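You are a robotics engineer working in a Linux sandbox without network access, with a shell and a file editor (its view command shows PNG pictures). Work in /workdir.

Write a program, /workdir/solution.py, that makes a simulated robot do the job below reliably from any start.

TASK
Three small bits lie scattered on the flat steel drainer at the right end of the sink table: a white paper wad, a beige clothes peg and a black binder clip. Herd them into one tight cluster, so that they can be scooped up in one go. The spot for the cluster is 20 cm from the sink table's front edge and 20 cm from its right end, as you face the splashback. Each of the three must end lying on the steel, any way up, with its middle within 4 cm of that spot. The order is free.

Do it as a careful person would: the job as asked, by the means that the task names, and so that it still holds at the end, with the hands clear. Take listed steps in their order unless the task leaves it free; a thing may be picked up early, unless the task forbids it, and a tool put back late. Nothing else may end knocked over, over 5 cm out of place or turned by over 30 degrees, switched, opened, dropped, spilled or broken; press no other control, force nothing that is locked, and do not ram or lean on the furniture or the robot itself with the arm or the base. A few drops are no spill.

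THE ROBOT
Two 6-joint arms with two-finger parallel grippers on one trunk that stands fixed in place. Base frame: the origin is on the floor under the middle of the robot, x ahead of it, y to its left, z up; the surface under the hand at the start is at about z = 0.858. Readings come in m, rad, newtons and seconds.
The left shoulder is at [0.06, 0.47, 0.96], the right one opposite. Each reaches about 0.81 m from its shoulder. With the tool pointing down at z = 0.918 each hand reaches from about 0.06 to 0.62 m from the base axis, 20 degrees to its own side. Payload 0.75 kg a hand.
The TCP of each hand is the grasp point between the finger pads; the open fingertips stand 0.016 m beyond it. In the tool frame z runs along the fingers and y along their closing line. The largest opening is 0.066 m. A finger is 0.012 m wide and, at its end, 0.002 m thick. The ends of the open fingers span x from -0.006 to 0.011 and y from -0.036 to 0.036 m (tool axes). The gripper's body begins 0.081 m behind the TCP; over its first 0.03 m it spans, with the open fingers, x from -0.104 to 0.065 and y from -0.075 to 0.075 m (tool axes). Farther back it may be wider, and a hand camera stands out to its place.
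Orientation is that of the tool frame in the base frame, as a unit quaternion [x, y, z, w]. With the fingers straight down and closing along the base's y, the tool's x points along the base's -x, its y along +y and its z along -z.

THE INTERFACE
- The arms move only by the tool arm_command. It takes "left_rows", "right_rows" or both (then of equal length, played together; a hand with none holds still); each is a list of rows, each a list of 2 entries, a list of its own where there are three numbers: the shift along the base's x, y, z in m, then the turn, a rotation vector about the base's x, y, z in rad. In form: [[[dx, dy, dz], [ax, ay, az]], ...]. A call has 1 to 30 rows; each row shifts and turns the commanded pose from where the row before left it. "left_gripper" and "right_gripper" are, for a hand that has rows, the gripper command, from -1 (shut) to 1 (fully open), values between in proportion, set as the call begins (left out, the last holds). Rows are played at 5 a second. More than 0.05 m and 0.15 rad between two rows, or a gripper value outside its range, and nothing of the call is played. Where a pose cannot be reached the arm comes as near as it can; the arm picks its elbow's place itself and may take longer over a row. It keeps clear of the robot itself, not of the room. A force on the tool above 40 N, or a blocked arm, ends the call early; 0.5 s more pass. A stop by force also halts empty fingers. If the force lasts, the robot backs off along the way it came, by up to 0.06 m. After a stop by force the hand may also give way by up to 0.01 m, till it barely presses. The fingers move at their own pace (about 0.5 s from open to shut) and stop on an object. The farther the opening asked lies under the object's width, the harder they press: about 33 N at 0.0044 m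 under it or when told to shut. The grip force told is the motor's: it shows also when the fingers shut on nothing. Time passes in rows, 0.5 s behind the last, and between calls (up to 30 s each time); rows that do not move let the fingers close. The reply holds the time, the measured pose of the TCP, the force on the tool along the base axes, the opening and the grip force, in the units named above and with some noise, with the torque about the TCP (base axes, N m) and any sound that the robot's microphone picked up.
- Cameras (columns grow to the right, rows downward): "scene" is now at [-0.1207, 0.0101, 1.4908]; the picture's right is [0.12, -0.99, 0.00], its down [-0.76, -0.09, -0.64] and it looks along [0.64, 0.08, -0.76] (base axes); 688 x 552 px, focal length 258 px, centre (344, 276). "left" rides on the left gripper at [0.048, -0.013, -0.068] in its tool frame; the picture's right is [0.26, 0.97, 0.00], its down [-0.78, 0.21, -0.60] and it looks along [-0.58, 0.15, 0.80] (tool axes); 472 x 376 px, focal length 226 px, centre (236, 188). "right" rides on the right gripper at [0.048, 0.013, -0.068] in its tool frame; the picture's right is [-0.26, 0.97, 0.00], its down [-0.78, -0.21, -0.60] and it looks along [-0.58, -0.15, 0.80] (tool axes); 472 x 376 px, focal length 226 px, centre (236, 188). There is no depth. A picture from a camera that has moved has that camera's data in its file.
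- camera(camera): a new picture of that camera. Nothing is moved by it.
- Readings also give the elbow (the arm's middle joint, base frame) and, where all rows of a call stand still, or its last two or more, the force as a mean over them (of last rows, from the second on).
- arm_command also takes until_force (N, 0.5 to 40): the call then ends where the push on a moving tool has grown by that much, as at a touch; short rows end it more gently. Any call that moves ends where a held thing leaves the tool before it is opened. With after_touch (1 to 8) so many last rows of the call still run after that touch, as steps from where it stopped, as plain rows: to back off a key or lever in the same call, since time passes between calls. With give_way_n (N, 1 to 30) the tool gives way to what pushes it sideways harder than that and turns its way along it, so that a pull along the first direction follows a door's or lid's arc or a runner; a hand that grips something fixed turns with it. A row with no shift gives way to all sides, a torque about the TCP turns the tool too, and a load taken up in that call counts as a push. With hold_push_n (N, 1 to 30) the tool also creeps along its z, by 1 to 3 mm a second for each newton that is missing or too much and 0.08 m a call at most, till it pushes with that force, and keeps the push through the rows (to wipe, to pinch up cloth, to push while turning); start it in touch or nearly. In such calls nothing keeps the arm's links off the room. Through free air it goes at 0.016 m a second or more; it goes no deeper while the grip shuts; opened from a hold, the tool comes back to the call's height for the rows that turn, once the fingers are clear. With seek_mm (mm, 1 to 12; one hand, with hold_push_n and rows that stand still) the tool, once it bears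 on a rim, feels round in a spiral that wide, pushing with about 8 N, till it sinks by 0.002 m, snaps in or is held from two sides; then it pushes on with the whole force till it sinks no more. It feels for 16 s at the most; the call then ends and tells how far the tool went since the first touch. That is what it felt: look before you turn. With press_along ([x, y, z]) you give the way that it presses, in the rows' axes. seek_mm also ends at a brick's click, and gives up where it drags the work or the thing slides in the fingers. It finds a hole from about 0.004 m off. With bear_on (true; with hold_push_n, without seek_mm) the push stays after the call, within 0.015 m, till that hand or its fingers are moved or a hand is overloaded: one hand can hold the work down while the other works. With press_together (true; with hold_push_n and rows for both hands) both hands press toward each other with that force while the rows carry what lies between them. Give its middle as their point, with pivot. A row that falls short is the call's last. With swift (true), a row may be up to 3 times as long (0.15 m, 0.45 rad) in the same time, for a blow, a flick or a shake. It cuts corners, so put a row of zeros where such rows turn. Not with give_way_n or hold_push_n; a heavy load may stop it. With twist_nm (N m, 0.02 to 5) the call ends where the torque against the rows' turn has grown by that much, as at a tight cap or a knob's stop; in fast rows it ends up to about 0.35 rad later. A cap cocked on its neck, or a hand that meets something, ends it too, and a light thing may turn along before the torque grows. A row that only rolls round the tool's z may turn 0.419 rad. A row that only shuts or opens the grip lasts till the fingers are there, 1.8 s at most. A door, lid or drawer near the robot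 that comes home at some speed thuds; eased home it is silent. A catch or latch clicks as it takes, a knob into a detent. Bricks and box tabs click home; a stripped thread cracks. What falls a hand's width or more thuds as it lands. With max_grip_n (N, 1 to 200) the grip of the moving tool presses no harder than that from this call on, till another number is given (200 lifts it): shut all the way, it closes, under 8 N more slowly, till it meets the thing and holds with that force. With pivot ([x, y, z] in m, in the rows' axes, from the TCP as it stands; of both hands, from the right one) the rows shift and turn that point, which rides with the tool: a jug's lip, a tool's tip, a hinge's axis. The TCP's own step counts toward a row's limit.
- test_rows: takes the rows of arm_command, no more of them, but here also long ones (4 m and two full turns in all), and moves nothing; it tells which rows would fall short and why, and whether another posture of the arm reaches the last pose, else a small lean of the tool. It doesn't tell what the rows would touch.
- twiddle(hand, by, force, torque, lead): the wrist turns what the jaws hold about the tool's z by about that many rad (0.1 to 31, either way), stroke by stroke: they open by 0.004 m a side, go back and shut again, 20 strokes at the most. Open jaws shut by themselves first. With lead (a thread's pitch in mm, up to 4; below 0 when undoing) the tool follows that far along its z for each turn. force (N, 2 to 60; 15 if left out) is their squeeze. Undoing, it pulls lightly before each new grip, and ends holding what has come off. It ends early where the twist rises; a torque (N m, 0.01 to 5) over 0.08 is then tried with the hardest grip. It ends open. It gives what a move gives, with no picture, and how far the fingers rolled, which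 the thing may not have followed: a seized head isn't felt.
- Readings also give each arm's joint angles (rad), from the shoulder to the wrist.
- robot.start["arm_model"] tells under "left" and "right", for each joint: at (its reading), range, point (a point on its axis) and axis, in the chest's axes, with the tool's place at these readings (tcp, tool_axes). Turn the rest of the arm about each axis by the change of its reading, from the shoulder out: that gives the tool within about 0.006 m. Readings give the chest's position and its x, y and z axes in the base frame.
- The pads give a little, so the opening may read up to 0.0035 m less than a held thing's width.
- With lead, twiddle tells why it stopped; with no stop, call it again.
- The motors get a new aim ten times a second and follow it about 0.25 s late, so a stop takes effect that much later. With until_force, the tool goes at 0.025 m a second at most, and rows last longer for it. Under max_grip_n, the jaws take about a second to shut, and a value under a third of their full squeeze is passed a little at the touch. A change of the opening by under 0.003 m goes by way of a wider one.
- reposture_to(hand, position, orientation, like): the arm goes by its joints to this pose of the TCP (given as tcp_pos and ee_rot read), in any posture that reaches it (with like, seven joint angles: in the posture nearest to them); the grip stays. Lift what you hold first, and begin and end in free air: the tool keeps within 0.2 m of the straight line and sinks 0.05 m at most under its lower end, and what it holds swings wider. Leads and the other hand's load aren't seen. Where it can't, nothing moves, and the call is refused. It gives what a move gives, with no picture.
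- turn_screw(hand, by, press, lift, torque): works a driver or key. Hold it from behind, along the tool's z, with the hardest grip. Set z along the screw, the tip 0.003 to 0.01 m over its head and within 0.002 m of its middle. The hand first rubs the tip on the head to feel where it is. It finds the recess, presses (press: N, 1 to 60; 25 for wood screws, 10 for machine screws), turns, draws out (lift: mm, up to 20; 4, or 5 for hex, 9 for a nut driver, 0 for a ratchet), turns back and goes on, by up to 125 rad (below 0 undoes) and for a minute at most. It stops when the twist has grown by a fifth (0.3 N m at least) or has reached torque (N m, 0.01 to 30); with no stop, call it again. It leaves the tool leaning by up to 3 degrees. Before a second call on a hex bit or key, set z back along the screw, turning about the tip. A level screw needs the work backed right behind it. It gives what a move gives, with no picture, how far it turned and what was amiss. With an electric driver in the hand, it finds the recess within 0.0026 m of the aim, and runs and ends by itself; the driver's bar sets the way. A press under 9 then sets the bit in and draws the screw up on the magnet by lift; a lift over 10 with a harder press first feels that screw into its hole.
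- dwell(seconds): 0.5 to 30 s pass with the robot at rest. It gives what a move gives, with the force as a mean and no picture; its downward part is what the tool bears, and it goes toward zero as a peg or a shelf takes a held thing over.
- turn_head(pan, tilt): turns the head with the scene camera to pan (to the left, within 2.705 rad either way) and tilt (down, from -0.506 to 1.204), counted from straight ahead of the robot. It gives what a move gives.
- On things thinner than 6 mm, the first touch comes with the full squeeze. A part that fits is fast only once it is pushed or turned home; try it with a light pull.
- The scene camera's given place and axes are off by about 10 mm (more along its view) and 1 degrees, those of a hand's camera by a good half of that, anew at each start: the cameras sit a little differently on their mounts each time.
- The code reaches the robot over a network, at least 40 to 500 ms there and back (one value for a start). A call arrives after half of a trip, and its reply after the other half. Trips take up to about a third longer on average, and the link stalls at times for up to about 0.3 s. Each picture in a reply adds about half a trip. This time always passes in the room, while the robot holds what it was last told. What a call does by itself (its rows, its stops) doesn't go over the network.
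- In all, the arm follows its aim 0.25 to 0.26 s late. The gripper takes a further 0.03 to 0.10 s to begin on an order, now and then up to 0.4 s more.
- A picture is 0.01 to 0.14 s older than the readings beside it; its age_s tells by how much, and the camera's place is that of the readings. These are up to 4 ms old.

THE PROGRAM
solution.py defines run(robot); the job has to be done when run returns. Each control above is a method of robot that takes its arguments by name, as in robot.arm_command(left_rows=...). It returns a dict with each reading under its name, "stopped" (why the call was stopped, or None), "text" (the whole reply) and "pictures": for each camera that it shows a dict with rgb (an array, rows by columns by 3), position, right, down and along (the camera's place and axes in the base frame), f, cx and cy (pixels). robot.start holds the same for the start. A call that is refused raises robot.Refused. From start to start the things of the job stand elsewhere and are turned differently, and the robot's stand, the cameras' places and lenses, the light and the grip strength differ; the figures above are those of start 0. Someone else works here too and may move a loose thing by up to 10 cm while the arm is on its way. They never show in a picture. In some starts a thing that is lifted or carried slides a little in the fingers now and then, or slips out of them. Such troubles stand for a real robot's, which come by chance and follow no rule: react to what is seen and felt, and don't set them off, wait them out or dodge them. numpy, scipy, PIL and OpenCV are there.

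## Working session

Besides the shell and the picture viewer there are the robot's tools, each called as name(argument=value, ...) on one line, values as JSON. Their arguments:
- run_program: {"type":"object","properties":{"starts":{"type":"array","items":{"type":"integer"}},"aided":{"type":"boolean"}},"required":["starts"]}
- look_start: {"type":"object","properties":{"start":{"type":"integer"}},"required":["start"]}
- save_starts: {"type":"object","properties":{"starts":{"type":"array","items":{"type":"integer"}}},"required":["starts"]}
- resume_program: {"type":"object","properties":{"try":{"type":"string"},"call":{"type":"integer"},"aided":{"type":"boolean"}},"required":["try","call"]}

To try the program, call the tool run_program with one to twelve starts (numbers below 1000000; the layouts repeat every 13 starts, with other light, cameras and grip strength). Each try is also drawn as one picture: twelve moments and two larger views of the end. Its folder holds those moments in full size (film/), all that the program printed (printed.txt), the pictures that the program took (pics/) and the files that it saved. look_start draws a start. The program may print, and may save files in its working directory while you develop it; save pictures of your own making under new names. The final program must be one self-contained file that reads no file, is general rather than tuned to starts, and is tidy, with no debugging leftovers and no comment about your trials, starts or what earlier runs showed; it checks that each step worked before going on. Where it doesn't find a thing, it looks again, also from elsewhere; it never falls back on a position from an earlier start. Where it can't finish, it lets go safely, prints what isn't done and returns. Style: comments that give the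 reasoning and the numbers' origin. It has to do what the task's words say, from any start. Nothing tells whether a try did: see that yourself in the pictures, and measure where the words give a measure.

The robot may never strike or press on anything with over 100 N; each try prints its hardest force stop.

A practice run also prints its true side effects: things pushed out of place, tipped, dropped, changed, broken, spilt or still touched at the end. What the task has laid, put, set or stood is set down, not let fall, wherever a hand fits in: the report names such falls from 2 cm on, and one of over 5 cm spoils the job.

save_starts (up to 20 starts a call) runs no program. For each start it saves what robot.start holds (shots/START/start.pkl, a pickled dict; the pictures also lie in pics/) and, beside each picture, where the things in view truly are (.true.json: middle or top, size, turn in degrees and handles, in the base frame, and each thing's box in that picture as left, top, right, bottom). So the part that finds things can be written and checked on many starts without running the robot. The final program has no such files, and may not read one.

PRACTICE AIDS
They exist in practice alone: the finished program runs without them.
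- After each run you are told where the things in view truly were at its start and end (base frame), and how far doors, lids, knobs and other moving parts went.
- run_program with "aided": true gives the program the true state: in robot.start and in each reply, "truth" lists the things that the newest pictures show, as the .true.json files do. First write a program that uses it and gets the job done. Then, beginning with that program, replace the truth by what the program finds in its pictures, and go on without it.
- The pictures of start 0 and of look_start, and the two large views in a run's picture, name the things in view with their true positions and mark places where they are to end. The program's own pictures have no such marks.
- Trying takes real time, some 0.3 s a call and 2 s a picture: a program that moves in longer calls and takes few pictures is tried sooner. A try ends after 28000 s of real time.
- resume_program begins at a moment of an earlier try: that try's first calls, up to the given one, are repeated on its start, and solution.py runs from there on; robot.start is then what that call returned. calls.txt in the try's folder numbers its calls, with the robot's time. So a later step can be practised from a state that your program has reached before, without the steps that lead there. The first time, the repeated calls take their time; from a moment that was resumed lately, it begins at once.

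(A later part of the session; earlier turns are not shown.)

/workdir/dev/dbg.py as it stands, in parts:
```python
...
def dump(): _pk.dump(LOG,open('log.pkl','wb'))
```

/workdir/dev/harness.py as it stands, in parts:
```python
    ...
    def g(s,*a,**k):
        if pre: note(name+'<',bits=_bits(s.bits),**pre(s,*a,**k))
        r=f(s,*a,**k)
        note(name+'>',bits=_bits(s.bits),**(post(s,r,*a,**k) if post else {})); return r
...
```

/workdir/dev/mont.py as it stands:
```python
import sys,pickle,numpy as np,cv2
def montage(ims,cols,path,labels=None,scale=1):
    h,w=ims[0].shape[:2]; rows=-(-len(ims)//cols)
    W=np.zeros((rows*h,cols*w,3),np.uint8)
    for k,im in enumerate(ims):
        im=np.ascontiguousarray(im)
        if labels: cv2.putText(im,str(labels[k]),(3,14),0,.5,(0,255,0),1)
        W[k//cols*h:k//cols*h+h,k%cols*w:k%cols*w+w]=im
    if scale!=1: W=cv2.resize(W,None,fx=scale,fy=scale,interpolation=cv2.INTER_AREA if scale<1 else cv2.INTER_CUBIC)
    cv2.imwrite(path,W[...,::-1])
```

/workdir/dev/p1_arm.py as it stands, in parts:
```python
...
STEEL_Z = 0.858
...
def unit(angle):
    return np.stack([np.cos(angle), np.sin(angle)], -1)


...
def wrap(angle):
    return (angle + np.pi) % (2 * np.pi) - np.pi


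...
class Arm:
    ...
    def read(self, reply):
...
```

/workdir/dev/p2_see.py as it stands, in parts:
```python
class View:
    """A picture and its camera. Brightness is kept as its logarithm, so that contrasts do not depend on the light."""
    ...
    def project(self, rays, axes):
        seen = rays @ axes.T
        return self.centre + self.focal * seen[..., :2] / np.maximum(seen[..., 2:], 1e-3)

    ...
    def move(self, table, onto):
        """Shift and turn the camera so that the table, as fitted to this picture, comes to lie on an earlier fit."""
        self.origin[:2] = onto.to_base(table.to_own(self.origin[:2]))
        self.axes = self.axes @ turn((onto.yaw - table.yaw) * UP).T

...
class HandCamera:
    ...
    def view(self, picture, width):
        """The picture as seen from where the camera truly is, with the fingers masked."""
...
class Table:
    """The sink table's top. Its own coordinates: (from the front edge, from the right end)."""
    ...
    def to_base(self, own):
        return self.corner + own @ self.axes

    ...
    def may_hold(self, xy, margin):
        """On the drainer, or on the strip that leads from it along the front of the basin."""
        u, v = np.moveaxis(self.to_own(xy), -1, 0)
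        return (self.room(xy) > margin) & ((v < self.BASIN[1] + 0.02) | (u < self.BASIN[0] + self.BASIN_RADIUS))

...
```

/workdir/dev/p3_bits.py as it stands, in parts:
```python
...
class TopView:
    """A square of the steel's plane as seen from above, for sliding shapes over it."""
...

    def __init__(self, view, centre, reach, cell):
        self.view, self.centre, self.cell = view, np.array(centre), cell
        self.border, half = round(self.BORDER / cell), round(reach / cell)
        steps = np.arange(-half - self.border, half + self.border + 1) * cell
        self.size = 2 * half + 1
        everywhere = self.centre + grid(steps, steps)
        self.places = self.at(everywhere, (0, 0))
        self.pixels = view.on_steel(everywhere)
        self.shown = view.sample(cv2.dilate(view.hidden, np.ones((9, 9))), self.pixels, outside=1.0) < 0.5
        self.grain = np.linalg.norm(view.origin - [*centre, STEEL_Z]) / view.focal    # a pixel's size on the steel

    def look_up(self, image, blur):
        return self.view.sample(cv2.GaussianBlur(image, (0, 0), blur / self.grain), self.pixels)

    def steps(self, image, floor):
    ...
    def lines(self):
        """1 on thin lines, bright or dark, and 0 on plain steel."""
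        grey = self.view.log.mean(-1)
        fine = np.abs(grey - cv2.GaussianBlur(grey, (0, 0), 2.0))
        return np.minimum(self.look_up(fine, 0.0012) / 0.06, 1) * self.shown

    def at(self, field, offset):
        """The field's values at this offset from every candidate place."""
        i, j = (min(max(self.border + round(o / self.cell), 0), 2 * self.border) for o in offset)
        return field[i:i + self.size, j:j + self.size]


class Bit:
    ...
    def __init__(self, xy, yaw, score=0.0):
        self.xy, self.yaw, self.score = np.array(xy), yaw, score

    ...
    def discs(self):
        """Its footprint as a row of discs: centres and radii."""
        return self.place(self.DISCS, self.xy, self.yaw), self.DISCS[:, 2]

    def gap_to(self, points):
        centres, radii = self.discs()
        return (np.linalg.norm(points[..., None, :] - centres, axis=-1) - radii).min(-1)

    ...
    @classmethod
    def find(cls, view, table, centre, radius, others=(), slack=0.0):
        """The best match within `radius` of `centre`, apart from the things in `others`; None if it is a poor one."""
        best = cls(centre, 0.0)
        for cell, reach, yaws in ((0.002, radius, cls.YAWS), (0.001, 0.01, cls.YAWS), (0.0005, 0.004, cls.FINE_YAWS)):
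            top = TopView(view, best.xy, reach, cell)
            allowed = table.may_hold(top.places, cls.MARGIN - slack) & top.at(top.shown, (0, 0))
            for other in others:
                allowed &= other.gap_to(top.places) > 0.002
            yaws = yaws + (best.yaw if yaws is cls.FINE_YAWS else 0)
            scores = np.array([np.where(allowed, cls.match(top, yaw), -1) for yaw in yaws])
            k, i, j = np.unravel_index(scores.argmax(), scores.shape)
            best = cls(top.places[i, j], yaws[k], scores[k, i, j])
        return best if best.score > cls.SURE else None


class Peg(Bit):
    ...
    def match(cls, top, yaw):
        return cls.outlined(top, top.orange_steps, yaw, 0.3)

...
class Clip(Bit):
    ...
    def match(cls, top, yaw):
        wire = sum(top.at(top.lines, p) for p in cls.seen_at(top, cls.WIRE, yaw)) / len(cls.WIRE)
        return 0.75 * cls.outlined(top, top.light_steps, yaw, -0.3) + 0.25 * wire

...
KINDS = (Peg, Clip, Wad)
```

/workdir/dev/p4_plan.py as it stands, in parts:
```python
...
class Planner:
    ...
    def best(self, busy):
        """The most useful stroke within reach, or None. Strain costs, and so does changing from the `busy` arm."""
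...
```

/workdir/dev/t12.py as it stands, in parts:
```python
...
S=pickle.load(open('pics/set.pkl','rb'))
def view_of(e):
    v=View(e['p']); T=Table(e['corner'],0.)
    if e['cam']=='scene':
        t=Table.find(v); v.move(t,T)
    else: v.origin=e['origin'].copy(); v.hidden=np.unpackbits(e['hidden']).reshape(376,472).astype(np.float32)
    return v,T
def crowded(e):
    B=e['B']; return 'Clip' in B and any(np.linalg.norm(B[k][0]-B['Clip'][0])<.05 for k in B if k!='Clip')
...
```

```bash
cd /workdir; cat dev/p5_job.py; cat dev/dbg.py dev/harness.py dev/mk.sh
```

```text
class Job:
    """Positions are kept as the scene camera first saw the table; each arm has its own offset from that."""

    def __init__(self, robot):
        self.robot = robot
        self.arms = [Arm(robot, side) for side in PARKS]
        self.cameras = {arm: HandCamera(arm, robot.start["pictures"][arm.side]) for arm in self.arms}
        self.out = list(self.arms)    # arms that are not parked
        self.table = None
        self.bits = {}                # where each kind of bit is believed to lie
        self.surveyed = set()         # kinds that the last survey showed
        self.decoys = []              # glints and stains that the scene camera took for a bit

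    def picture(self, camera):
        return self.robot.camera(camera=camera)["pictures"][camera]

    def distance(self, kind):
        return np.linalg.norm(self.bits[kind].middle - self.table.spot)

    @staticmethod
    def above(arm, xy):
        """A point at travelling height, drawn in a little so that the elbow stays bent."""
        return np.append(xy + 0.035 * unit(bearing(arm.shoulder[:2] - xy)), STEEL_Z + TRAVEL_HEIGHT)

    def rise(self, arm):
        if arm.tip[2] < STEEL_Z + LOOK_HEIGHT - 0.01:
            arm.line([*arm.tip[:2], STEEL_Z + LOOK_HEIGHT], arm.rot, free=False)
        if arm.tip[2] < STEEL_Z + TRAVEL_HEIGHT - 0.01:
            arm.line(self.above(arm, arm.tip[:2]), arm.rot)

    def park(self, but=None):
        for arm in [arm for arm in self.out if arm is not but]:
            self.rise(arm)
            arm.swing(PARKS[arm.side], tool_axes(0.0), width=Arm.OPEN)
            self.out.remove(arm)

    def hover(self, arm, xy, rot, width, height=LOOK_HEIGHT):
        """Bring the fingertips over a place; a long way or a big turn is made at travelling height."""
        self.park(but=arm)
        self.out = [arm]
        goal = np.append(xy + arm.offset, STEEL_Z + height)
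        if abs(arm.joints_for(goal, rot) - arm.q).max() > 0.5 or arm.tip[2] > STEEL_Z + 2 * TRAVEL_HEIGHT:
            self.rise(arm)
            arm.swing(self.above(arm, goal[:2]), rot)
        arm.line(goal, rot, width=width)

    def survey(self):
        """Find the table and the bits with the scene camera, the hands out of the way."""
        self.park()
        found = {}
        for pan, tilt in HEAD_POSES:
            self.robot.turn_head(pan=pan, tilt=tilt)
            view = View(self.picture("scene"))
            table = Table.find(view)
            if table is None:
                continue
            self.table = self.table or table
            view.move(table, self.table)
            for kind in [kind for kind in KINDS if kind not in found]:
                others = [*found.values(), *(decoy for decoy in self.decoys if type(decoy) is kind)]
                bit, known = kind.find(view, self.table, self.table.to_base(np.array([0.3, 0.3])), 0.3, others), self.bits.get(kind)
                if bit:
                    # From afar the clip's wires hardly show, so a direction known from close by is kept.
                    if known and np.linalg.norm(known.xy - bit.xy) < 0.02 and np.cos(known.yaw - bit.yaw) < -0.8:
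                        bit.yaw += np.pi
                    found[kind] = bit
            if len(found) == len(KINDS):
                break
        self.bits.update(found)
        self.surveyed = set(found)

    def hand_view(self, arm):
        view = self.cameras[arm].view(self.picture(arm.side), arm.width)
        view.origin[:2] -= arm.offset
        return view

    def look(self, arm, rot, kind, centre, radius):
        """Look down at a bit from between the open fingers; returns it and its neighbours, or nothing.

        Glare or a neighbour may hide it, so the second look is from another side."""
        bit = self.bits[kind]
        roll = -1.3 * np.sign(wrap(bearing(-rot[:, 0]) - bearing(bit.xy - arm.shoulder[:2])))
        for rot in (rot, rot @ turn([0, 0, -roll])):
            self.hover(arm, bit.middle - 0.008 * unit(bearing(rot[:, 0])), rot, Arm.OPEN)
            view, seen, others = self.hand_view(arm), {}, []
            for other in [other for other in KINDS if other in self.bits]:
                known, found = self.bits[other], None
                if other is kind:
                    found = other.find(view, self.table, centre, radius, others, slack=0.02)
                elif np.linalg.norm(known.xy - bit.xy) < 0.06:
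                    found = other.find(view, self.table, known.xy, 0.025, others)
                others.append(found or known)
                if found:
                    seen[other] = found
            if kind in seen:
                return seen
        return {}

    def meet(self, arm, rot, kind):
        """First close look at a bit after a survey. What the two cameras disagree by is the arm's offset.

        That holds only if nobody has moved the bit meanwhile, so a large disagreement is checked by another survey."""
        before = dict(self.bits)
        seen = self.look(arm, rot, kind, before[kind].xy, 0.045)
        misses = [bit.xy - before[other].xy for other, bit in seen.items() if other in self.surveyed]
        if not seen or any(np.linalg.norm(miss) > 0.012 for miss in misses):
            self.survey()
            if any(np.linalg.norm(self.bits[other].xy - before[other].xy) > 0.006 for other in {kind, *seen}):
                return False
            if not seen:
                self.decoys.append(self.bits.pop(kind))
                return False
        miss = np.median(misses, axis=0) if misses else np.zeros(2)
        for each in self.arms:    # most of the offset is the scene camera's, and so the same for both arms
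            each.offset += miss
        self.bits.update({other: other(bit.xy - miss, bit.yaw) for other, bit in seen.items()})
        return True

    def search(self, kind):
        """Look with the hands for a bit that the scene camera does not show: where it last lay, then all over."""
        def reaching(xy):
            arm = min(self.arms, key=lambda arm: np.linalg.norm(arm.shoulder[:2] - xy))
            strain, rot = posture(arm, bearing(arm.shoulder[:2] - xy), Arm.OPEN, xy[None], TRAVEL_HEIGHT)
            return [(arm, rot)] if strain < 1 else []

        def confirmed():
            return any(self.meet(arm, rot, kind) for arm, rot in reaching(self.bits[kind].xy))

        if kind in self.bits and confirmed():
            return
        for place in self.table.to_base(grid((0.05, 0.17, 0.29), (0.08, 0.2, 0.32, 0.44)).reshape(-1, 2)):
            for arm, rot in reaching(place):
                self.bits.pop(kind, None)
                self.hover(arm, place, rot, Arm.OPEN, TRAVEL_HEIGHT)
                bit = kind.find(self.hand_view(arm), self.table, place, 0.12, self.bits.values())
                if bit:
                    self.bits[kind] = bit
                    if confirmed():
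                        return
        self.bits.pop(kind, None)

    def touch(self, arm, xy, rot):
        """Feel for the steel, and return the height that the fingertips read on it; it varies with the posture."""
        xy = xy + arm.offset
        corner = 0.008 * np.hypot(rot[2, 0], rot[2, 1])    # a leaning finger lands on its corner
        arm.line([*xy, STEEL_Z + 0.018], rot, pace=0.008)
        for depth in (0.006, 0.011):
            arm.line([*xy, STEEL_Z - depth + corner], rot, pace=0.004, free=False)
            height = arm.tip[2] - corner - STEEL_Z
            if height > 0.008:
                raise Blocked("the fingers landed on something")
            if height > 0.003 - depth:
                return arm.tip[2]
        raise Blocked("the fingers found no steel to land on")

    def push(self, stroke):
        arm, rot, kind, ahead = stroke.arm, stroke.rot, stroke.kind, unit(stroke.heading)
        self.hover(arm, stroke.feel, rot, stroke.width)
        on_steel = stroke.feel is stroke.start
        level = self.touch(arm, stroke.feel, rot) + (0.0015 if on_steel else 0.0035)

        def slide(xy, **how):
            arm.line([*(xy + arm.offset), level], rot, pace=0.005, **how)

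        if not on_steel:
            arm.line([*arm.tip[:2], STEEL_Z + LOOK_HEIGHT], rot, free=False)
            self.hover(arm, stroke.start, rot, stroke.width)
            slide(stroke.start)
        slide(stroke.start)
        bit = self.bits[kind]
        others = [other for other in self.bits.values() if other is not bit]
        close = kind.find(self.hand_view(arm), self.table, bit.xy, 0.008, others, slack=0.02)
        miss = close.xy - bit.xy if close and np.linalg.norm(close.xy - bit.xy) < 0.01 else np.zeros(2)
        first, end = stroke.start + miss + 0.3 * LANDING_GAP * ahead, stroke.end + miss
        for xy in np.linspace(first, end, int(np.linalg.norm(end - first) / 0.03) + 2):
            slide(xy)
        slide(end - 0.007 * ahead, free=False)
        arm.line([*arm.tip[:2], STEEL_Z + LOOK_HEIGHT], rot, free=False)

    def targets(self, kind):
        """The first long bit goes a little past the spot, to leave room for the second."""
        targets = dict.fromkeys(KINDS, self.table.spot)
        other = {Peg: Clip, Clip: Peg}.get(kind)
        if other in self.bits and self.distance(other) > 0.06:
            targets[kind] = self.table.spot - 0.014 * unit(bearing(self.bits[other].xy - self.table.spot))
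        return targets

    def herd(self, kind):
        """Push one bit stroke by stroke, looking after each. False if no stroke was worth starting."""
        targets, busy = self.targets(kind), None
        for step in range(12):
            stroke = Planner(self.table, self.arms, self.bits, kind, targets).best(busy)
            if stroke is None or stroke.gain < (0.0005 if self.distance(kind) > NEAR_ENOUGH else 0.003):
                return step > 0
            if stroke.arm is not busy:
                if busy:
                    self.survey()
                if not self.meet(stroke.arm, stroke.rot, kind):
                    break
                busy = stroke.arm
                continue
            before = self.bits[kind].xy
            self.push(stroke)
            self.bits.update(stroke.after)
            # The bit may have slipped off anywhere along the stroke; if so, it gets a second look from right above.
            centre, radius = (before + self.bits[kind].xy) / 2, np.linalg.norm(self.bits[kind].xy - before) / 2 + 0.025
            for _ in range(2):
                expected = self.bits[kind]
                seen = self.look(busy, stroke.rot, kind, centre, radius)
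                if not seen:
                    return True
                self.bits.update(seen)
                centre, radius = seen[kind].xy, 0.025
                if np.linalg.norm(centre - expected.xy) < 0.02:
                    break
        return True

    def take_stock(self):
        self.survey()
        if self.table:
            for kind in KINDS:
                if kind not in self.surveyed:
                    self.search(kind)

    def work(self):
        """Take stock and herd a stray bit, till none is left. The wad comes last: it fits into any gap."""
        for _ in range(12):
            try:
                self.take_stock()
                strays = [kind for kind in self.bits if self.distance(kind) > NEAR_ENOUGH]
                if not any(self.herd(kind) for kind in sorted(strays, key=lambda kind: (kind is Wad, self.distance(kind)))):
                    return
            except Blocked as trouble:
                print("Starting afresh:", trouble)
        self.take_stock()


def run(robot):
    job = Job(robot)
    try:
        job.work()
        job.park()
    except (Blocked, robot.Refused) as trouble:
        print("Not done:", trouble)
    for kind in KINDS:
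        if kind not in job.bits:
            print(f"Not done: the {kind.name} cannot be found.")
        elif job.distance(kind) > 0.04:
            print(f"Not done: the {kind.name} lies {job.distance(kind) * 100:.1f} cm from the spot.")
import pickle as _pk
np.set_printoptions(suppress=True,linewidth=200,precision=4)
LOG=[]
class Spy:
    def __init__(s,r): s._r=r; s.start=r.start; s.Refused=r.Refused; s.T={}; s._t(r.start); LOG.append(dict(r.start,call='start'))
    def _t(s,r):
        s.seen=set()
        for t in r.get('truth',[]): s.T[t['name']]=t; s.seen.add(t['name'])
    def __getattr__(s,n):
        def f(**k):
            r=getattr(s._r,n)(**k); s._t(r)
            LOG.append(dict({a:b for a,b in r.items() if a!='text'},call=n,args=k)); return r
        return f
def note(tag,**k): LOG.append(dict(call='note',tag=tag,**k))
def dump(): _pk.dump(LOG,open('log.pkl','wb'))

_run=run
def _bits(b): return {k.__name__:(v.xy.copy(),float(v.yaw),float(v.score)) for k,v in b.items()}
def _wrap(name,pre=None,post=None):
    f=getattr(Job,name)
    def g(s,*a,**k):
        if pre: note(name+'<',bits=_bits(s.bits),**pre(s,*a,**k))
        r=f(s,*a,**k)
        note(name+'>',bits=_bits(s.bits),**(post(s,r,*a,**k) if post else {})); return r
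    setattr(Job,name,g)
_wrap('push',lambda s,k,*a:dict(kind=k.kind.__name__,heading=k.heading,width=k.width,start=k.start,end=k.end,after=_bits(k.after),gain=k.gain,side=k.arm.side,rot=k.rot,offset=k.arm.offset.copy()))
_wrap('look',None,lambda s,r,arm,*a,**k:dict(seen=_bits(r),side=arm.side,offset=arm.offset.copy(),tip=arm.tip,rot=arm.rot))
_wrap('survey',None,lambda s,r:dict(corner=s.table.corner,yaw=s.table.yaw))
_wrap('touch',None,lambda s,r,arm,*a:dict(z=r,F=arm.lift,tip=arm.tip))
_wrap('hand_view',None,lambda s,r,arm:dict(side=arm.side,origin=r.origin.copy(),axes=r.axes.copy(),hidden=r.hidden>0,tip=arm.tip,rot=arm.rot,width=arm.width,offset=arm.offset.copy()))
_line=Arm.line
def _l(s,tip,rot,*a,**k):
    _line(s,tip,rot,*a,**k); note('line',want=np.array(tip,float),tip=s.tip,F=s.lift,sag=s.sag.copy(),free=k.get('free',True),q=s.q.copy())
Arm.line=_l
_find=Bit.find.__func__
def _f(cls,view,table,centre,radius,*a,**k):
    r=_find(cls,view,table,centre,radius,*a,**k); note('find',kind=cls.__name__,centre=np.array(centre),radius=radius,got=r and (r.xy.copy(),float(r.yaw),float(r.score))); return r
Bit.find=classmethod(_f)
def run(robot):
    robot=Spy(robot)
    try: _run(robot)
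    finally: dump()
#!/bin/sh
cd /workdir; cat dev/p[0-9]_*.py dev/dbg.py dev/harness.py $1 > solution.py; python -c "import solution"
```

```bash
cd /workdir; cat dev/t12.py; echo ------; cat dev/mkset.py; echo ------; cat dev/rep.py; echo -----; cat dev/pics.py; echo -----; cat dev/t11.py; echo ----; cat dev/load.py; ls runs; nproc
```

```text
exec(open('dev/pics.py').read().split("if __name__")[0])
S=pickle.load(open('pics/set.pkl','rb'))
def view_of(e):
    v=View(e['p']); T=Table(e['corner'],0.)
    if e['cam']=='scene':
        t=Table.find(v); v.move(t,T)
    else: v.origin=e['origin'].copy(); v.hidden=np.unpackbits(e['hidden']).reshape(376,472).astype(np.float32)
    return v,T
def crowded(e):
    B=e['B']; return 'Clip' in B and any(np.linalg.norm(B[k][0]-B['Clip'][0])<.05 for k in B if k!='Clip')
if __name__=='__main__':
    ims=[];lab=[]
    for e in [e for e in S if e['cam']=='scene' and crowded(e)][::2][:18]:
        v,T=view_of(e); top=TopView(v,e['B']['Clip'][0],.06,.0005)
        ims.append(np.clip(np.exp(v.sample(v.log,v.on_steel(top.places)))*1.3-8,0,255).astype(np.uint8)[::-1,::-1]); lab.append(e['run'][-2:]+' %.0f'%np.degrees(e['B']['Clip'][1]))
    montage(ims,6,'pics/v.png',lab)
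------
exec(open('dev/pics.py').read().split("if __name__")[0])
NM={'clothes peg':Peg,'binder clip':Clip,'paper wad':Wad}
out=[]
for d in sorted(sum([glob.glob('runs/'+a) for a in sys.argv[1:]],[])):
    L=pickle.load(open(d+'/log.pkl','rb')); T={}; last=None
    for i,r in enumerate(L):
        if r['call']!='camera' or 'truth' not in r: continue
        tr={t['name']:t for t in r['truth']}; T.update(tr)
        B={}
        for n,k in NM.items():
            if n in tr:
                y=np.radians(tr[n]['yaw']+(90 if k is Clip else 0)); B[k.__name__]=(np.array(tr[n]['centre'][:2])-k.MIDDLE*unit(y),y)
        cam,p=list(r['pictures'].items())[0]; e=dict(run=d[5:],i=i,cam=cam,p=p,B=B,corner=np.array(T['drainer']['top'][:2])-[.34,.2])
        if cam!='scene':
            n=L[i+1]; e.update(origin=n['origin']+np.append(n['offset'][:2],0),hidden=np.packbits(n['hidden']),tip=n['tip'],width=n['width'])
        else:
            key=str({k:v[0].round(3) for k,v in B.items()})
            if key==last: continue
            last=key
        out.append(e)
pickle.dump(out,open('pics/set.pkl','wb')); print(len(out),sum(e['cam']=='scene' for e in out))
------
import sys,pickle,glob,numpy as np
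np.set_printoptions(suppress=True,linewidth=200,precision=1)
N={'Peg':'clothes peg','Clip':'binder clip','Wad':'paper wad'}
def U(a): return np.array([np.cos(a),np.sin(a)])
def core(k,t):
    y=np.radians(t['yaw']+(90 if k=='Clip' else 0)); return np.array(t['centre'][:2])-(.016*U(y) if k=='Clip' else 0),y
def rel(v,h): return np.array([v@U(h),v@U(h+np.pi/2)])*1000
def deg(a,m=360): return (np.degrees(a)+m/2)%m-m/2
def report(d):
    L=pickle.load(open(d+'/log.pkl','rb')); T={}; cur=None; print('==',d)
    for i,r in enumerate(L):
        fresh=set()
        for t in r.get('truth',[]) or []: T[t['name']]=t
        if r.get('stopped'): print('  STOP',r['stopped'])
        if r['call']!='note': continue
        g=r['tag']
        if g=='survey>': print(' survey',' '.join(f"{k} {((b[0]-r['corner']-.2)*1000).round()} {deg(b[1]):.0f} {b[2]:.2f}" for k,b in r['bits'].items()))
        if g=='push<': cur=dict(r,t0=T.get(N[r['kind']]),z=[],low=None)
        if g=='touch>' and cur: cur['touch']=(r['z'],r['F']); cur['z']=[]
        if g=='line' and cur and 'done' not in cur: cur['z'].append((r['tip']-r['want'],r['F']))
        if g=='find' and cur and 'done' not in cur: cur['low']=r['got']
        if g=='push>': cur['done']=1
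        if g=='look>':
            if cur is None:
                print('  look',r['side'],' '.join(f"{k} {((b[0]-r['bits'][k][0])*1000).round()} {b[2]:.2f}" for k,b in r['seen'].items()),'off',r['offset']*1000); continue
            k=cur['kind']; h=cur['heading']; b=cur['bits'][k]; a=cur['after'][k]; s=r['seen'].get(k); m=180 if k=='Peg' else 360
            low='low none' if cur['low'] is None else f"low {rel(cur['low'][0]-b[0],h).round()} {cur['low'][2]:.2f}"
            zs=[round(e[2]*1000) for e,_ in cur['z'][:-1]]; ys=[round(rel(e[:2],h)[1]) for e,_ in cur['z'][:-1]]
            out=f"  {k} {cur['side'][0]} h{np.degrees(h):.0f} L{np.linalg.norm(a[0]-b[0])*1000:.0f} lean{np.degrees(np.arccos(-cur['rot'][2,2])):.0f} z{cur['touch'][0]*1000-858:.1f} F{cur['touch'][1]:.0f} {low} dz{zs} dy{ys}".replace(', ',',')
            if s: out+=f" miss {rel(s[0]-a[0],h).round()} s{s[2]:.2f}"+(f" yaw {deg(b[1]-h,m):.0f}>{deg(s[1]-h,m):.0f}" if k!='Wad' else '')
            else: out+=' LOST'
            t=T.get(N[k])
            if s and t: c,y=core(k,t); out+=f" true {((s[0]+r['offset']-c)*1000).round()}"+(f"{deg(s[1]-y,m):.0f}" if k!='Wad' else '')
            print(out,''.join(o[0] for o in r['seen'] if o!=k)); cur=None
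if __name__=='__main__':
    for a in sys.argv[1:]:
        for d in sorted(glob.glob('runs/'+a)): report(d)
-----
exec(open('dev/load.py').read())
def draw(im,v,b,col):
    c,r=b.discs()
    for ci,ri in zip(c,r):
        P=v.project(np.c_[ci+ri*unit(np.linspace(0,6.3,16)),np.full(16,STEEL_Z+.005)]-v.origin,v.axes)
        cv2.polylines(im,[(np.clip(P,-2000,2000)*16).astype(np.int32)],True,col,1,cv2.LINE_AA,4)
KK={k.__name__:k for k in KINDS}
def hand_pics(d):
    L=pickle.load(open(d+'/log.pkl','rb')); out=[]
    for i,r in enumerate(L):
        if r['call']=='note' and r['tag']=='hand_view>':
            p=L[i-1]['pictures'][r['side']]; v=View(p); v.origin=r['origin']; v.hidden=r['hidden'].astype(np.float32)
            F=[]
            for q in L[i+1:]:
                if q['call']=='note' and q['tag']=='find': F.append(q)
                else: break
            out.append(dict(p=p,v=v,F=F,r=r,truth=L[i-1].get('truth')))
    return out
if __name__=='__main__':
    H=hand_pics('runs/'+sys.argv[1]); a,b=int(sys.argv[2]),int(sys.argv[3]); ims=[];lab=[]
    for n,h in list(enumerate(H))[a:b]:
        im=h['p']['rgb'].copy()
        if len(sys.argv)<5:
            for f in h['F']:
                if f['got']: draw(im,h['v'],KK[f['kind']](*f['got']),(0,255,0))
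        ims.append(im[:260,60:420]); lab.append(f"{n} "+' '.join(f['kind'][0]+('%.2f'%f['got'][2] if f['got'] else '-') for f in h['F']))
    print(len(H)); montage(ims,5,'pics/v.png',lab)
-----
exec(open('dev/load.py').read())
from multiprocessing import Pool
class Rb: pass
S=pickle.load(open(f'shots/0/start.pkl','rb')); rb=Rb(); rb.start=S
def one(seed,verbose=False):
    rng=np.random.default_rng(seed); g=np.array([(.4,-.02),(.45,-.02),(.4,-.07),(.45,.03)][seed%4]); T=Table(g-.2,0.)
    while True:
        B={Peg:Peg(g+rng.uniform([-.1,.04],[.14,.19]),rng.uniform(0,3.14)),Clip:Clip(g+rng.uniform([-.19,0],[0,.28]),rng.uniform(0,6.28)),Wad:Wad(g+[-.143,-.022],0.)}
        if all(T.room(b.xy)>.012 for b in B.values()) and B[Peg].gap_to(B[Clip].discs()[0]).min()>.03 and B[Wad].gap_to(B[Clip].discs()[0]).min()>.02 and B[Peg].xy[0]<.56: break
    J=Job(rb); J.table=T; J.bits=dict(B); s=f'{seed} {g} peg {B[Peg].xy.round(3)} {np.degrees(B[Peg].yaw):.0f} clip {B[Clip].xy.round(3)} {np.degrees(B[Clip].yaw):.0f}:'; n=[0]; log=[]
    J.take_stock=J.survey=lambda:None; J.meet=lambda *a:True
    def push(k): n[0]+=1; log.append(f' {k.kind.__name__[0]}{k.arm.side[0]}{np.degrees(k.heading):.0f}/{np.linalg.norm(k.after[k.kind].xy-J.bits[k.kind].xy)*1000:.0f}')
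    J.push=push
    J.look=lambda arm,rot,kind,c,r:{kind:kind(J.bits[kind].xy+rng.normal(0,.003,2),J.bits[kind].yaw+rng.normal(0,.08))}
    J.work(); d=[round(J.distance(k)*1000) for k in KINDS]
    return max(d),n[0],s+''.join(log)+f' {d}'
if __name__=='__main__':
    with Pool(8) as p: R=p.map(one,range(int(sys.argv[1])))
    print('maxd',np.percentile([r[0] for r in R],[50,90,100]),'strokes',np.percentile([r[1] for r in R],[50,90,100]))
    for r in sorted(R,key=lambda r:-r[0]-r[1])[:8]: print(r[2][:500])
----
import sys,pickle,glob,time; sys.path.insert(0,'dev')
from mont import *
for f in sorted(glob.glob('dev/p[0-9]_*.py')): exec(compile(open(f).read(),f,'exec'))
np.set_printoptions(suppress=True,linewidth=200,precision=4)
002_start1
003_start0
004_start1
005_start2
005_start3
006_start13
006_start14
006_start15
006_start16
006_start17
006_start18
006_start19
006_start20
006_start21
006_start22
006_start23
006_start24
007_start27
007_start29
008_start26
008_start28
008_start30
008_start31
008_start32
008_start33
008_start34
008_start35
008_start36
008_start37
008_start38
2
```

```bash
cd /workdir; cp -r dev dev_old; cat > dev/t13.py <<'E'
exec(open('dev/t12.py').read().split("if __name__")[0])
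from multiprocessing import Pool
K={k.__name__:k for k in KINDS}
def one(n):
    e=S[n]; rng=np.random.default_rng(n); v,T=view_of(e)
    B={K[k]:K[k](b[0],b[1]) for k,b in e['B'].items()}
    known={k:k(b.xy+rng.normal(0,.004,2),b.yaw+rng.normal(0,.35)) for k,b in B.items()}
    seen={}; out=[]
    for k in KINDS:
        if k not in B: continue
        if e['cam']!='scene' and (np.linalg.norm(B[k].xy-e['tip'][:2])>.06 or e['width']<.06): seen[k]=known[k]; continue
        c,r=(T.to_base(np.array([.3,.3])),.3) if e['cam']=='scene' else (known[k].xy,.035)
        f=FIND(k,v,T,c,r,seen,known)
        seen[k]=f or known[k]
        out.append((n,e['cam']=='scene',k.__name__,crowded(e),None if f is None else (f.xy-B[k].xy,wrap(f.yaw-B[k].yaw),f.score)))
    return out
def FIND(k,v,T,c,r,seen,known): return k.find(v,T,c,r,list(seen.values()))
if len(sys.argv)>1: exec(open(sys.argv[1]).read())
if __name__=='__main__':
    t=time.time()
    with Pool(2) as p: R=sum(p.map(one,range(len(S))),[])
    pickle.dump(R,open('pics/R.pkl','wb'))
    for sc in (1,0):
        for k in K:
            r=[x for x in R if x[1]==sc and x[2]==k]; f=[x for x in r if x[4]]
            far=[x[0] for x in f if np.linalg.norm(x[4][0])>.013]; flip=[x[0] for x in f if k=='Clip' and abs(x[4][1])>.6]
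            print('scene' if sc else 'hand',k,len(r),'none',[x[0] for x in r if not x[4]],'far',far,'flip',flip,'score',np.percentile([x[4][2] for x in f],[0,5,50]).round(2),'err',np.percentile([np.linalg.norm(x[4][0])*1000 for x in f],[50,90]).round(1))
    print(time.time()-t)
E
python dev/t13.py
```

```text
Traceback (most recent call last):
  File "/workdir/dev/t13.py", line 1, in <module>
    exec(open('dev/t12.py').read().split("if __name__")[0])
    ~~~~^^^^^^^^^^^^^^^^^^^^^^^^^^^^^^^^^^^^^^^^^^^^^^^^^^^
  File "<string>", line 1
    exec(open('dev/pics.py').read().split("
                                          ^
SyntaxError: unterminated string literal (detected at line 1)
```

```bash
cd /workdir; cat > dev/setlib.py <<'E'
exec(open('dev/load.py').read())
def draw(im,v,b,col):
    c,r=b.discs()
    for ci,ri in zip(c,r):
        P=v.project(np.c_[ci+ri*unit(np.linspace(0,6.3,16)),np.full(16,STEEL_Z+.005)]-v.origin,v.axes)
        cv2.polylines(im,[(np.clip(P,-2000,2000)*16).astype(np.int32)],True,col,1,cv2.LINE_AA,4)
S=pickle.load(open('pics/set.pkl','rb'))
def view_of(e):
    v=View(e['p']); T=Table(e['corner'],0.)
    if e['cam']=='scene':
        t=Table.find(v); v.move(t,T)
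    else: v.origin=e['origin'].copy(); v.hidden=np.unpackbits(e['hidden']).reshape(376,472).astype(np.float32)
    return v,T
def crowded(e):
    B=e['B']; return 'Clip' in B and any(np.linalg.norm(B[k][0]-B['Clip'][0])<.05 for k in B if k!='Clip')
E
sed -i "1s/.*/exec(open('dev\/setlib.py').read())/" dev/t13.py; python dev/t13.py
```

```text
scene Peg 68 none [] far [] flip [] score [0.46 0.46 0.62] err [2.8 5.8]
scene Clip 68 none [] far [] flip [139, 232, 241, 245, 266, 382, 400] score [0.76 0.82 0.89] err [2.7 4.7]
scene Wad 51 none [] far [139] flip [] score [0.44 0.53 0.65] err [4.3 6.9]
hand Peg 144 none [] far [327, 359] flip [] score [0.37 0.5  0.68] err [3.9 7.7]
hand Clip 161 none [136, 263, 312, 416] far [141] flip [132, 138, 140, 141, 145, 149, 267, 271, 380] score [0.47 0.61 0.73] err [5.3 9.2]
hand Wad 79 none [58, 138, 140, 265, 380] far [145, 149] flip [] score [0.34 0.4  0.8 ] err [4.6 9.5]
41.62623476982117
```

```bash
cd /workdir; python - <<'E'
import re
s=open('dev/p3_bits.py').read()
s=s.replace('''    def __init__(self, view, centre, reach, cell):
        self.view, self.centre, self.cell = view, np.array(centre), cell''','''    def __init__(self, view, centre, reach, cell, others=()):
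        self.view, self.centre, self.cell = view, np.array(centre), cell''')
s=s.replace('''        self.grain = np.linalg.norm(view.origin - [*centre, STEEL_Z]) / view.focal    # a pixel's size on the steel
''','''        self.grain = np.linalg.norm(view.origin - [*centre, STEEL_Z]) / view.focal    # a pixel's size on the steel
        self.room = np.full(self.shown.shape, np.inf)                                 # the gap to the other things
        for other in others:
            self.room = np.minimum(self.room, other.gap_to(everywhere))
''')
s=s.replace('''        """1 on thin lines, bright or dark, and 0 on plain steel."""
        grey = self.view.log.mean(-1)
        fine = np.abs(grey - cv2.GaussianBlur(grey, (0, 0), 2.0))
        return np.minimum(self.look_up(fine, 0.0012) / 0.06, 1) * self.shown
''','''        """1 on thin lines, bright or dark, 0 on plain steel, and below 0 where another thing leaves no room for one."""
        grey = self.view.log.mean(-1)
        if MODE == 0:
            fine = np.abs(grey - cv2.GaussianBlur(grey, (0, 0), 2.0))
        else:
            disc = cv2.getStructuringElement(cv2.MORPH_ELLIPSE, (KS, KS))
            fine = cv2.morphologyEx(grey, cv2.MORPH_CLOSE, disc) - cv2.morphologyEx(grey, cv2.MORPH_OPEN, disc)
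        lines = np.clip((self.look_up(fine, 0.0012) - L0) / L1, 0, 1) * self.shown
        return np.where(self.room > 0.002, lines, np.minimum(self.room / 0.01, 0))
''')
s=s.replace('''others=(), slack=0.0):''','''others=(), slack=0.0, facing=None):''')
s=s.replace('''            top = TopView(view, best.xy, reach, cell)
            allowed = table.may_hold(top.places, cls.MARGIN - slack) & top.at(top.shown, (0, 0))
            for other in others:
                allowed &= other.gap_to(top.places) > 0.002
''','''            top = TopView(view, best.xy, reach, cell, others)
            allowed = table.may_hold(top.places, cls.MARGIN - slack) & top.at(top.shown & (top.room > 0.002), (0, 0))
''')
s=s.replace('''            k, i, j = np.unravel_index(scores.argmax(), scores.shape)
''','''            bias = np.zeros(len(yaws)) if facing is None else BIAS * np.tanh(2 * np.cos(yaws - facing))
            k, i, j = np.unravel_index((scores + bias[:, None, None]).argmax(), scores.shape)
''')
s+="MODE,KS,L0,L1,BIAS=0,5,0,.06,0.0\n"
open('dev/p3_bits.py','w').write(s)
E
cat > /tmp/a.py <<'E'
def FIND(k,v,T,c,r,seen,known):
    o=list(seen.values())
    return k.find(v,T,c,r,o,facing=known[k].yaw if k is Clip else None)
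exec(sys.argv[2])
E
for a in "MODE=0" "MODE,KS,L0,L1=1,5,0.02,.1" "MODE,KS,L0,L1=1,7,0.03,.15"; do echo $a; python dev/t13.py /tmp/a.py "$a" | grep -v Peg; done
```

```text
MODE=0
scene Clip 68 none [] far [] flip [232, 241, 245] score [0.76 0.82 0.88] err [2.8 5.1]
scene Wad 51 none [] far [] flip [] score [0.44 0.57 0.65] err [4.3 6.6]
hand Clip 161 none [136, 263, 312, 416] far [] flip [380] score [0.47 0.58 0.73] err [5.2 9.3]
hand Wad 79 none [58, 265, 380] far [] flip [] score [0.39 0.51 0.8 ] err [4.6 8.8]
51.46839904785156
MODE,KS,L0,L1=1,5,0.02,.1
scene Clip 68 none [] far [] flip [232, 241, 245, 382] score [0.72 0.74 0.82] err [2.7 5.3]
scene Wad 51 none [] far [] flip [] score [0.44 0.56 0.65] err [4.3 6.7]
hand Clip 161 none [129, 136, 221, 263, 312, 416] far [] flip [132, 271] score [0.48 0.54 0.69] err [5.5 9.4]
hand Wad 79 none [58, 265] far [] flip [] score [0.39 0.51 0.79] err [4.7 8.8]
56.0870680809021
MODE,KS,L0,L1=1,7,0.03,.15
scene Clip 68 none [] far [] flip [232, 241, 245, 382] score [0.68 0.72 0.8 ] err [3.  5.5]
scene Wad 51 none [] far [135] flip [] score [0.48 0.56 0.65] err [4.3 6.7]
hand Clip 161 none [129, 136, 263, 312, 416] far [] flip [132, 271, 439] score [0.45 0.53 0.67] err [5.6 9.1]
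hand Wad 79 none [58, 265] far [] flip [] score [0.39 0.51 0.79] err [4.7 8.8]
53.828651428222656
```

```bash
cd /workdir; cat > dev/t14.py <<'E'
exec(open('dev/setlib.py').read())
K={k.__name__:k for k in KINDS}
ims=[];lab=[]
for n in map(int,sys.argv[1:]):
    e=S[n]; v,T=view_of(e); im=e['p']['rgb'].copy()
    ims.append(im[:280,50:430]); lab.append(f"{n} {e['run']} "+' '.join(f"{k[0]}{((b[0]-e['tip'][:2])*1000).round()}" for k,b in e['B'].items() if np.linalg.norm(b[0]-e['tip'][:2])<.07))
montage(ims,4,'pics/v.png',lab)
E
python dev/t14.py 136 263 312 416 380 58 265 132 271 129 138 145
```

```text
(no output)
```

View /workdir/pics/v.png

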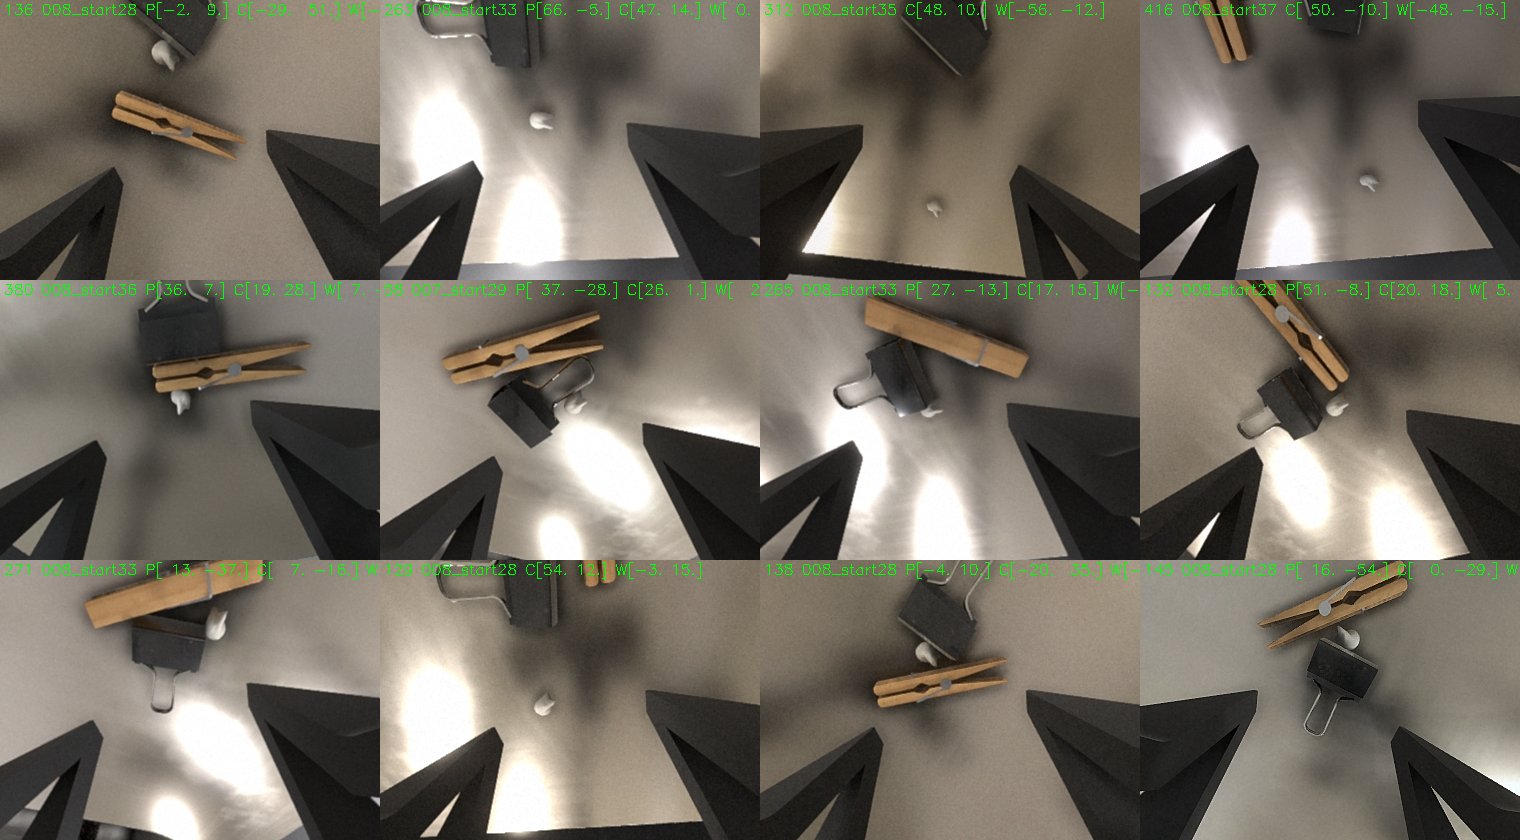

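```bash
cd /workdir; for a in "BIAS=0.05" ; do echo $a; python dev/t13.py /tmp/a.py "$a" ; done; python - <<'E'
import pickle,numpy as np
R=pickle.load(open('/workdir/pics/R.pkl','rb'))
for k in('Peg','Clip','Wad'):
    E=np.array([x[4][0] for x in R if x[1] and x[2]==k and x[4]])*1000; print(k,E.mean(0).round(1),E.std(0).round(1),np.abs(E).max(0).round(1))
E
```

```text
BIAS=0.05
scene Peg 68 none [] far [] flip [] score [0.46 0.46 0.62] err [2.8 5.8]
scene Clip 68 none [] far [] flip [] score [0.76 0.82 0.88] err [2.8 5.1]
scene Wad 51 none [] far [] flip [] score [0.44 0.57 0.65] err [4.3 6.6]
hand Peg 144 none [] far [327, 359] flip [] score [0.37 0.5  0.68] err [3.9 7.7]
hand Clip 161 none [136, 263, 312, 416] far [] flip [] score [0.47 0.58 0.73] err [5.2 9.3]
hand Wad 79 none [58, 265] far [] flip [] score [0.39 0.51 0.79] err [4.7 8.8]
55.88740515708923
Peg [-2.4  1.5] [2.2 1.1] [7.5 4.5]
Clip [-2.3  0.8] [1.9 1.3] [6.9 4.5]
Wad [-1.5  3.6] [2.5 1.1] [10.5  6.5]
```

```bash
cd /workdir; python dev/rep.py '007_*' '008_*' > /tmp/rep.txt; python - <<'E'
import re,numpy as np
R=[]
for l in open('/tmp/rep.txt'):
    m=re.match(r'\s+(\w+) ([lr]) h(\S+) L(\S+) lean(\S+) z(\S+) F(\S+) .* miss \[\s*(\S+)\s+(\S+?)\s*\] s(\S+)(?: yaw (\S+)>(\S+))?',l)
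    if m: g=m.groups(); R.append((g[0],)+tuple(float(x) if x else 0 for x in g[2:]))
for k in('Peg','Wad'):
    A=np.array([r[1:] for r in R if r[0]==k]); print(k,len(A),'miss along',np.percentile(A[:,5],[5,25,50,75,95]),'aside',np.percentile(A[:,6],[5,25,50,75,95]),'L',np.percentile(A[:,1],[5,50,95]))
print('clip: yaw0 yaw1 L along aside')
for r in sorted([r for r in R if r[0]=='Clip'],key=lambda r:abs(r[9])): print(f'{r[9]:.0f}>{r[10]:.0f} L{r[2]:.0f} {r[6]:.0f} {r[7]:.0f}',end=' | ')
E
```

```text
Traceback (most recent call last):
  File "/workdir/dev/rep.py", line 37, in <module>
    for d in sorted(glob.glob('runs/'+a)): report(d)
                                           ~~~~~~^^^
  File "/workdir/dev/rep.py", line 33, in report
    if s and t: c,y=core(k,t); out+=f" true {((s[0]+r['offset']-c)*1000).round()}"+(f"{deg(s[1]-y,m):.0f}" if k!='Wad' else '')
                                               ~~~~^~~~~~~~~~~~
ValueError: operands could not be broadcast together with shapes (2,) (3,) 
Traceback (most recent call last):
  File "<stdin>", line 7, in <module>
IndexError: too many indices for array: array is 1-dimensional, but 2 were indexed
```

```bash
cd /workdir; sed -i "s/s\[0\]+r\['offset'\]-c/s[0]+r['offset'][:2]-c/" dev/rep.py; python dev/rep.py '007_*' '008_*' > /tmp/rep.txt; cat > dev/agg.py <<'E'
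import re,numpy as np
R=[]
for l in open('/tmp/rep.txt'):
    m=re.match(r'\s+(\w+) ([lr]) h(\S+) L(\S+) lean(\S+) z(\S+) F(\S+) .* miss \[\s*(\S+)\s+(\S+?)\s*\] s(\S+)(?: yaw (\S+)>(\S+))?',l)
    if m: g=m.groups(); R.append((g[0],)+tuple(float(x) if x else 0 for x in g[2:]))
for k in('Peg','Wad'):
    A=np.array([r[1:] for r in R if r[0]==k]); print(k,len(A),'miss along',np.percentile(A[:,5],[5,25,50,75,95]).round(),'aside',np.percentile(A[:,6],[5,25,50,75,95]).round(),'L',np.percentile(A[:,1],[5,50,95]).round())
print('clip: yaw0 yaw1 L along aside')
for r in sorted([r for r in R if r[0]=='Clip'],key=lambda r:abs(r[9])): print(f'{r[9]:.0f}>{r[10]:.0f} L{r[2]:.0f} {r[6]:.0f} {r[7]:.0f}',end=' | ')
print(); print('touch z',np.percentile([r[4] for r in R],[0,5,50,95,100]),'F',np.percentile([r[5] for r in R],[0,5,50,95,100]))
E
python dev/agg.py
```

```text
Peg 40 miss along [-9. -4. -2.  0.  4.] aside [-14.  -4.  -1.   0.   6.] L [11. 78. 83.]
Wad 38 miss along [-67. -10.  -4.  -2.   1.] aside [-10.  -4.   1.   5.  11.] L [14. 82. 82.]
clip: yaw0 yaw1 L along aside
-13>-3 L22 -4 -3 | -39>-35 L74 -4 6 | 50>27 L82 -4 -5 | -62>-65 L22 -2 -2 | 70>87 L82 -3 6 | 97>123 L54 -9 4 | -102>-128 L82 -5 -7 | -105>-92 L22 -1 0 | 107>127 L82 -8 9 | -115>-122 L82 -5 -6 | 115>138 L82 -3 6 | 118>128 L22 -5 4 | -122>-121 L82 -4 -1 | 123>133 L82 -3 4 | 123>123 L58 -8 8 | -123>-126 L82 -2 -3 | -125>-125 L10 -7 1 | -126>-120 L82 -7 -0 | -127>-123 L82 -5 -2 | 127>130 L82 -3 4 | 130>130 L82 -8 14 | -132>-122 L82 -6 -5 | -132>-122 L82 -5 -3 | 133>137 L82 -11 14 | -133>-137 L82 -7 -7 | -138>-125 L38 -13 -3 | -138>-141 L6 -6 -0 | -140>-130 L10 -7 -2 | -141>-125 L82 -17 -7 | 143>156 L82 -11 11 | -145>-122 L82 -19 -5 | -146>-146 L6 -6 0 | -146>-143 L6 -6 -0 | 147>147 L14 -14 -0 | 147>147 L14 -14 0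 | 147>147 L14 -13 1 | -148>-148 L6 -5 -1 | 151>138 L82 -24 8 | 152>152 L42 -25 3 | 153>127 L82 -31 9 | -153>-153 L6 -6 -1 | -153>-153 L6 -5 -1 | 157>154 L30 -20 -1 | 157>157 L22 -16 -1 | 157>157 L14 -14 0 | 157>157 L14 -14 -1 | -157>-157 L18 -13 -0 | -158>-158 L6 -6 1 | -158>-158 L6 -6 0 | 161>158 L30 -21 2 | 162>125 L82 -16 -19 | -162>-162 L18 -2 5 | 163>150 L82 -33 6 | -163>-163 L6 -6 1 | -164>-166 L10 -7 -1 | 170>167 L10 -14 0 | 170>170 L10 -18 0 | -172>-169 L26 -5 5 | 172>175 L14 -9 0 | 172>175 L18 -20 0 | 173>-170 L82 -31 4 | 173>176 L18 -14 1 | 173>173 L26 -21 0 | 173>174 L18 -22 -0 | 173>173 L22 -19 0 | 173>174 L18 -17 1 | 175>162 L82 -15 -3 | 175>172 L18 -19 1 | -175>-175 L22 -7 0 | 177>177 L18 -18 0 | -178>-162 L34 -6 6 | -179>-172 L14 4 1 | 179>-179 L18 -19 -0 | -179>-179 L18 -7 2 | -180>-177 L30 -27 -0 | -180>-177 L22 -18 1 | -180>-180 L14 -11 -0 | 
touch z [-3.8  -1.82  0.9   4.62 11.4 ] F [ 9.  12.  17.  24.6 40. ]
```

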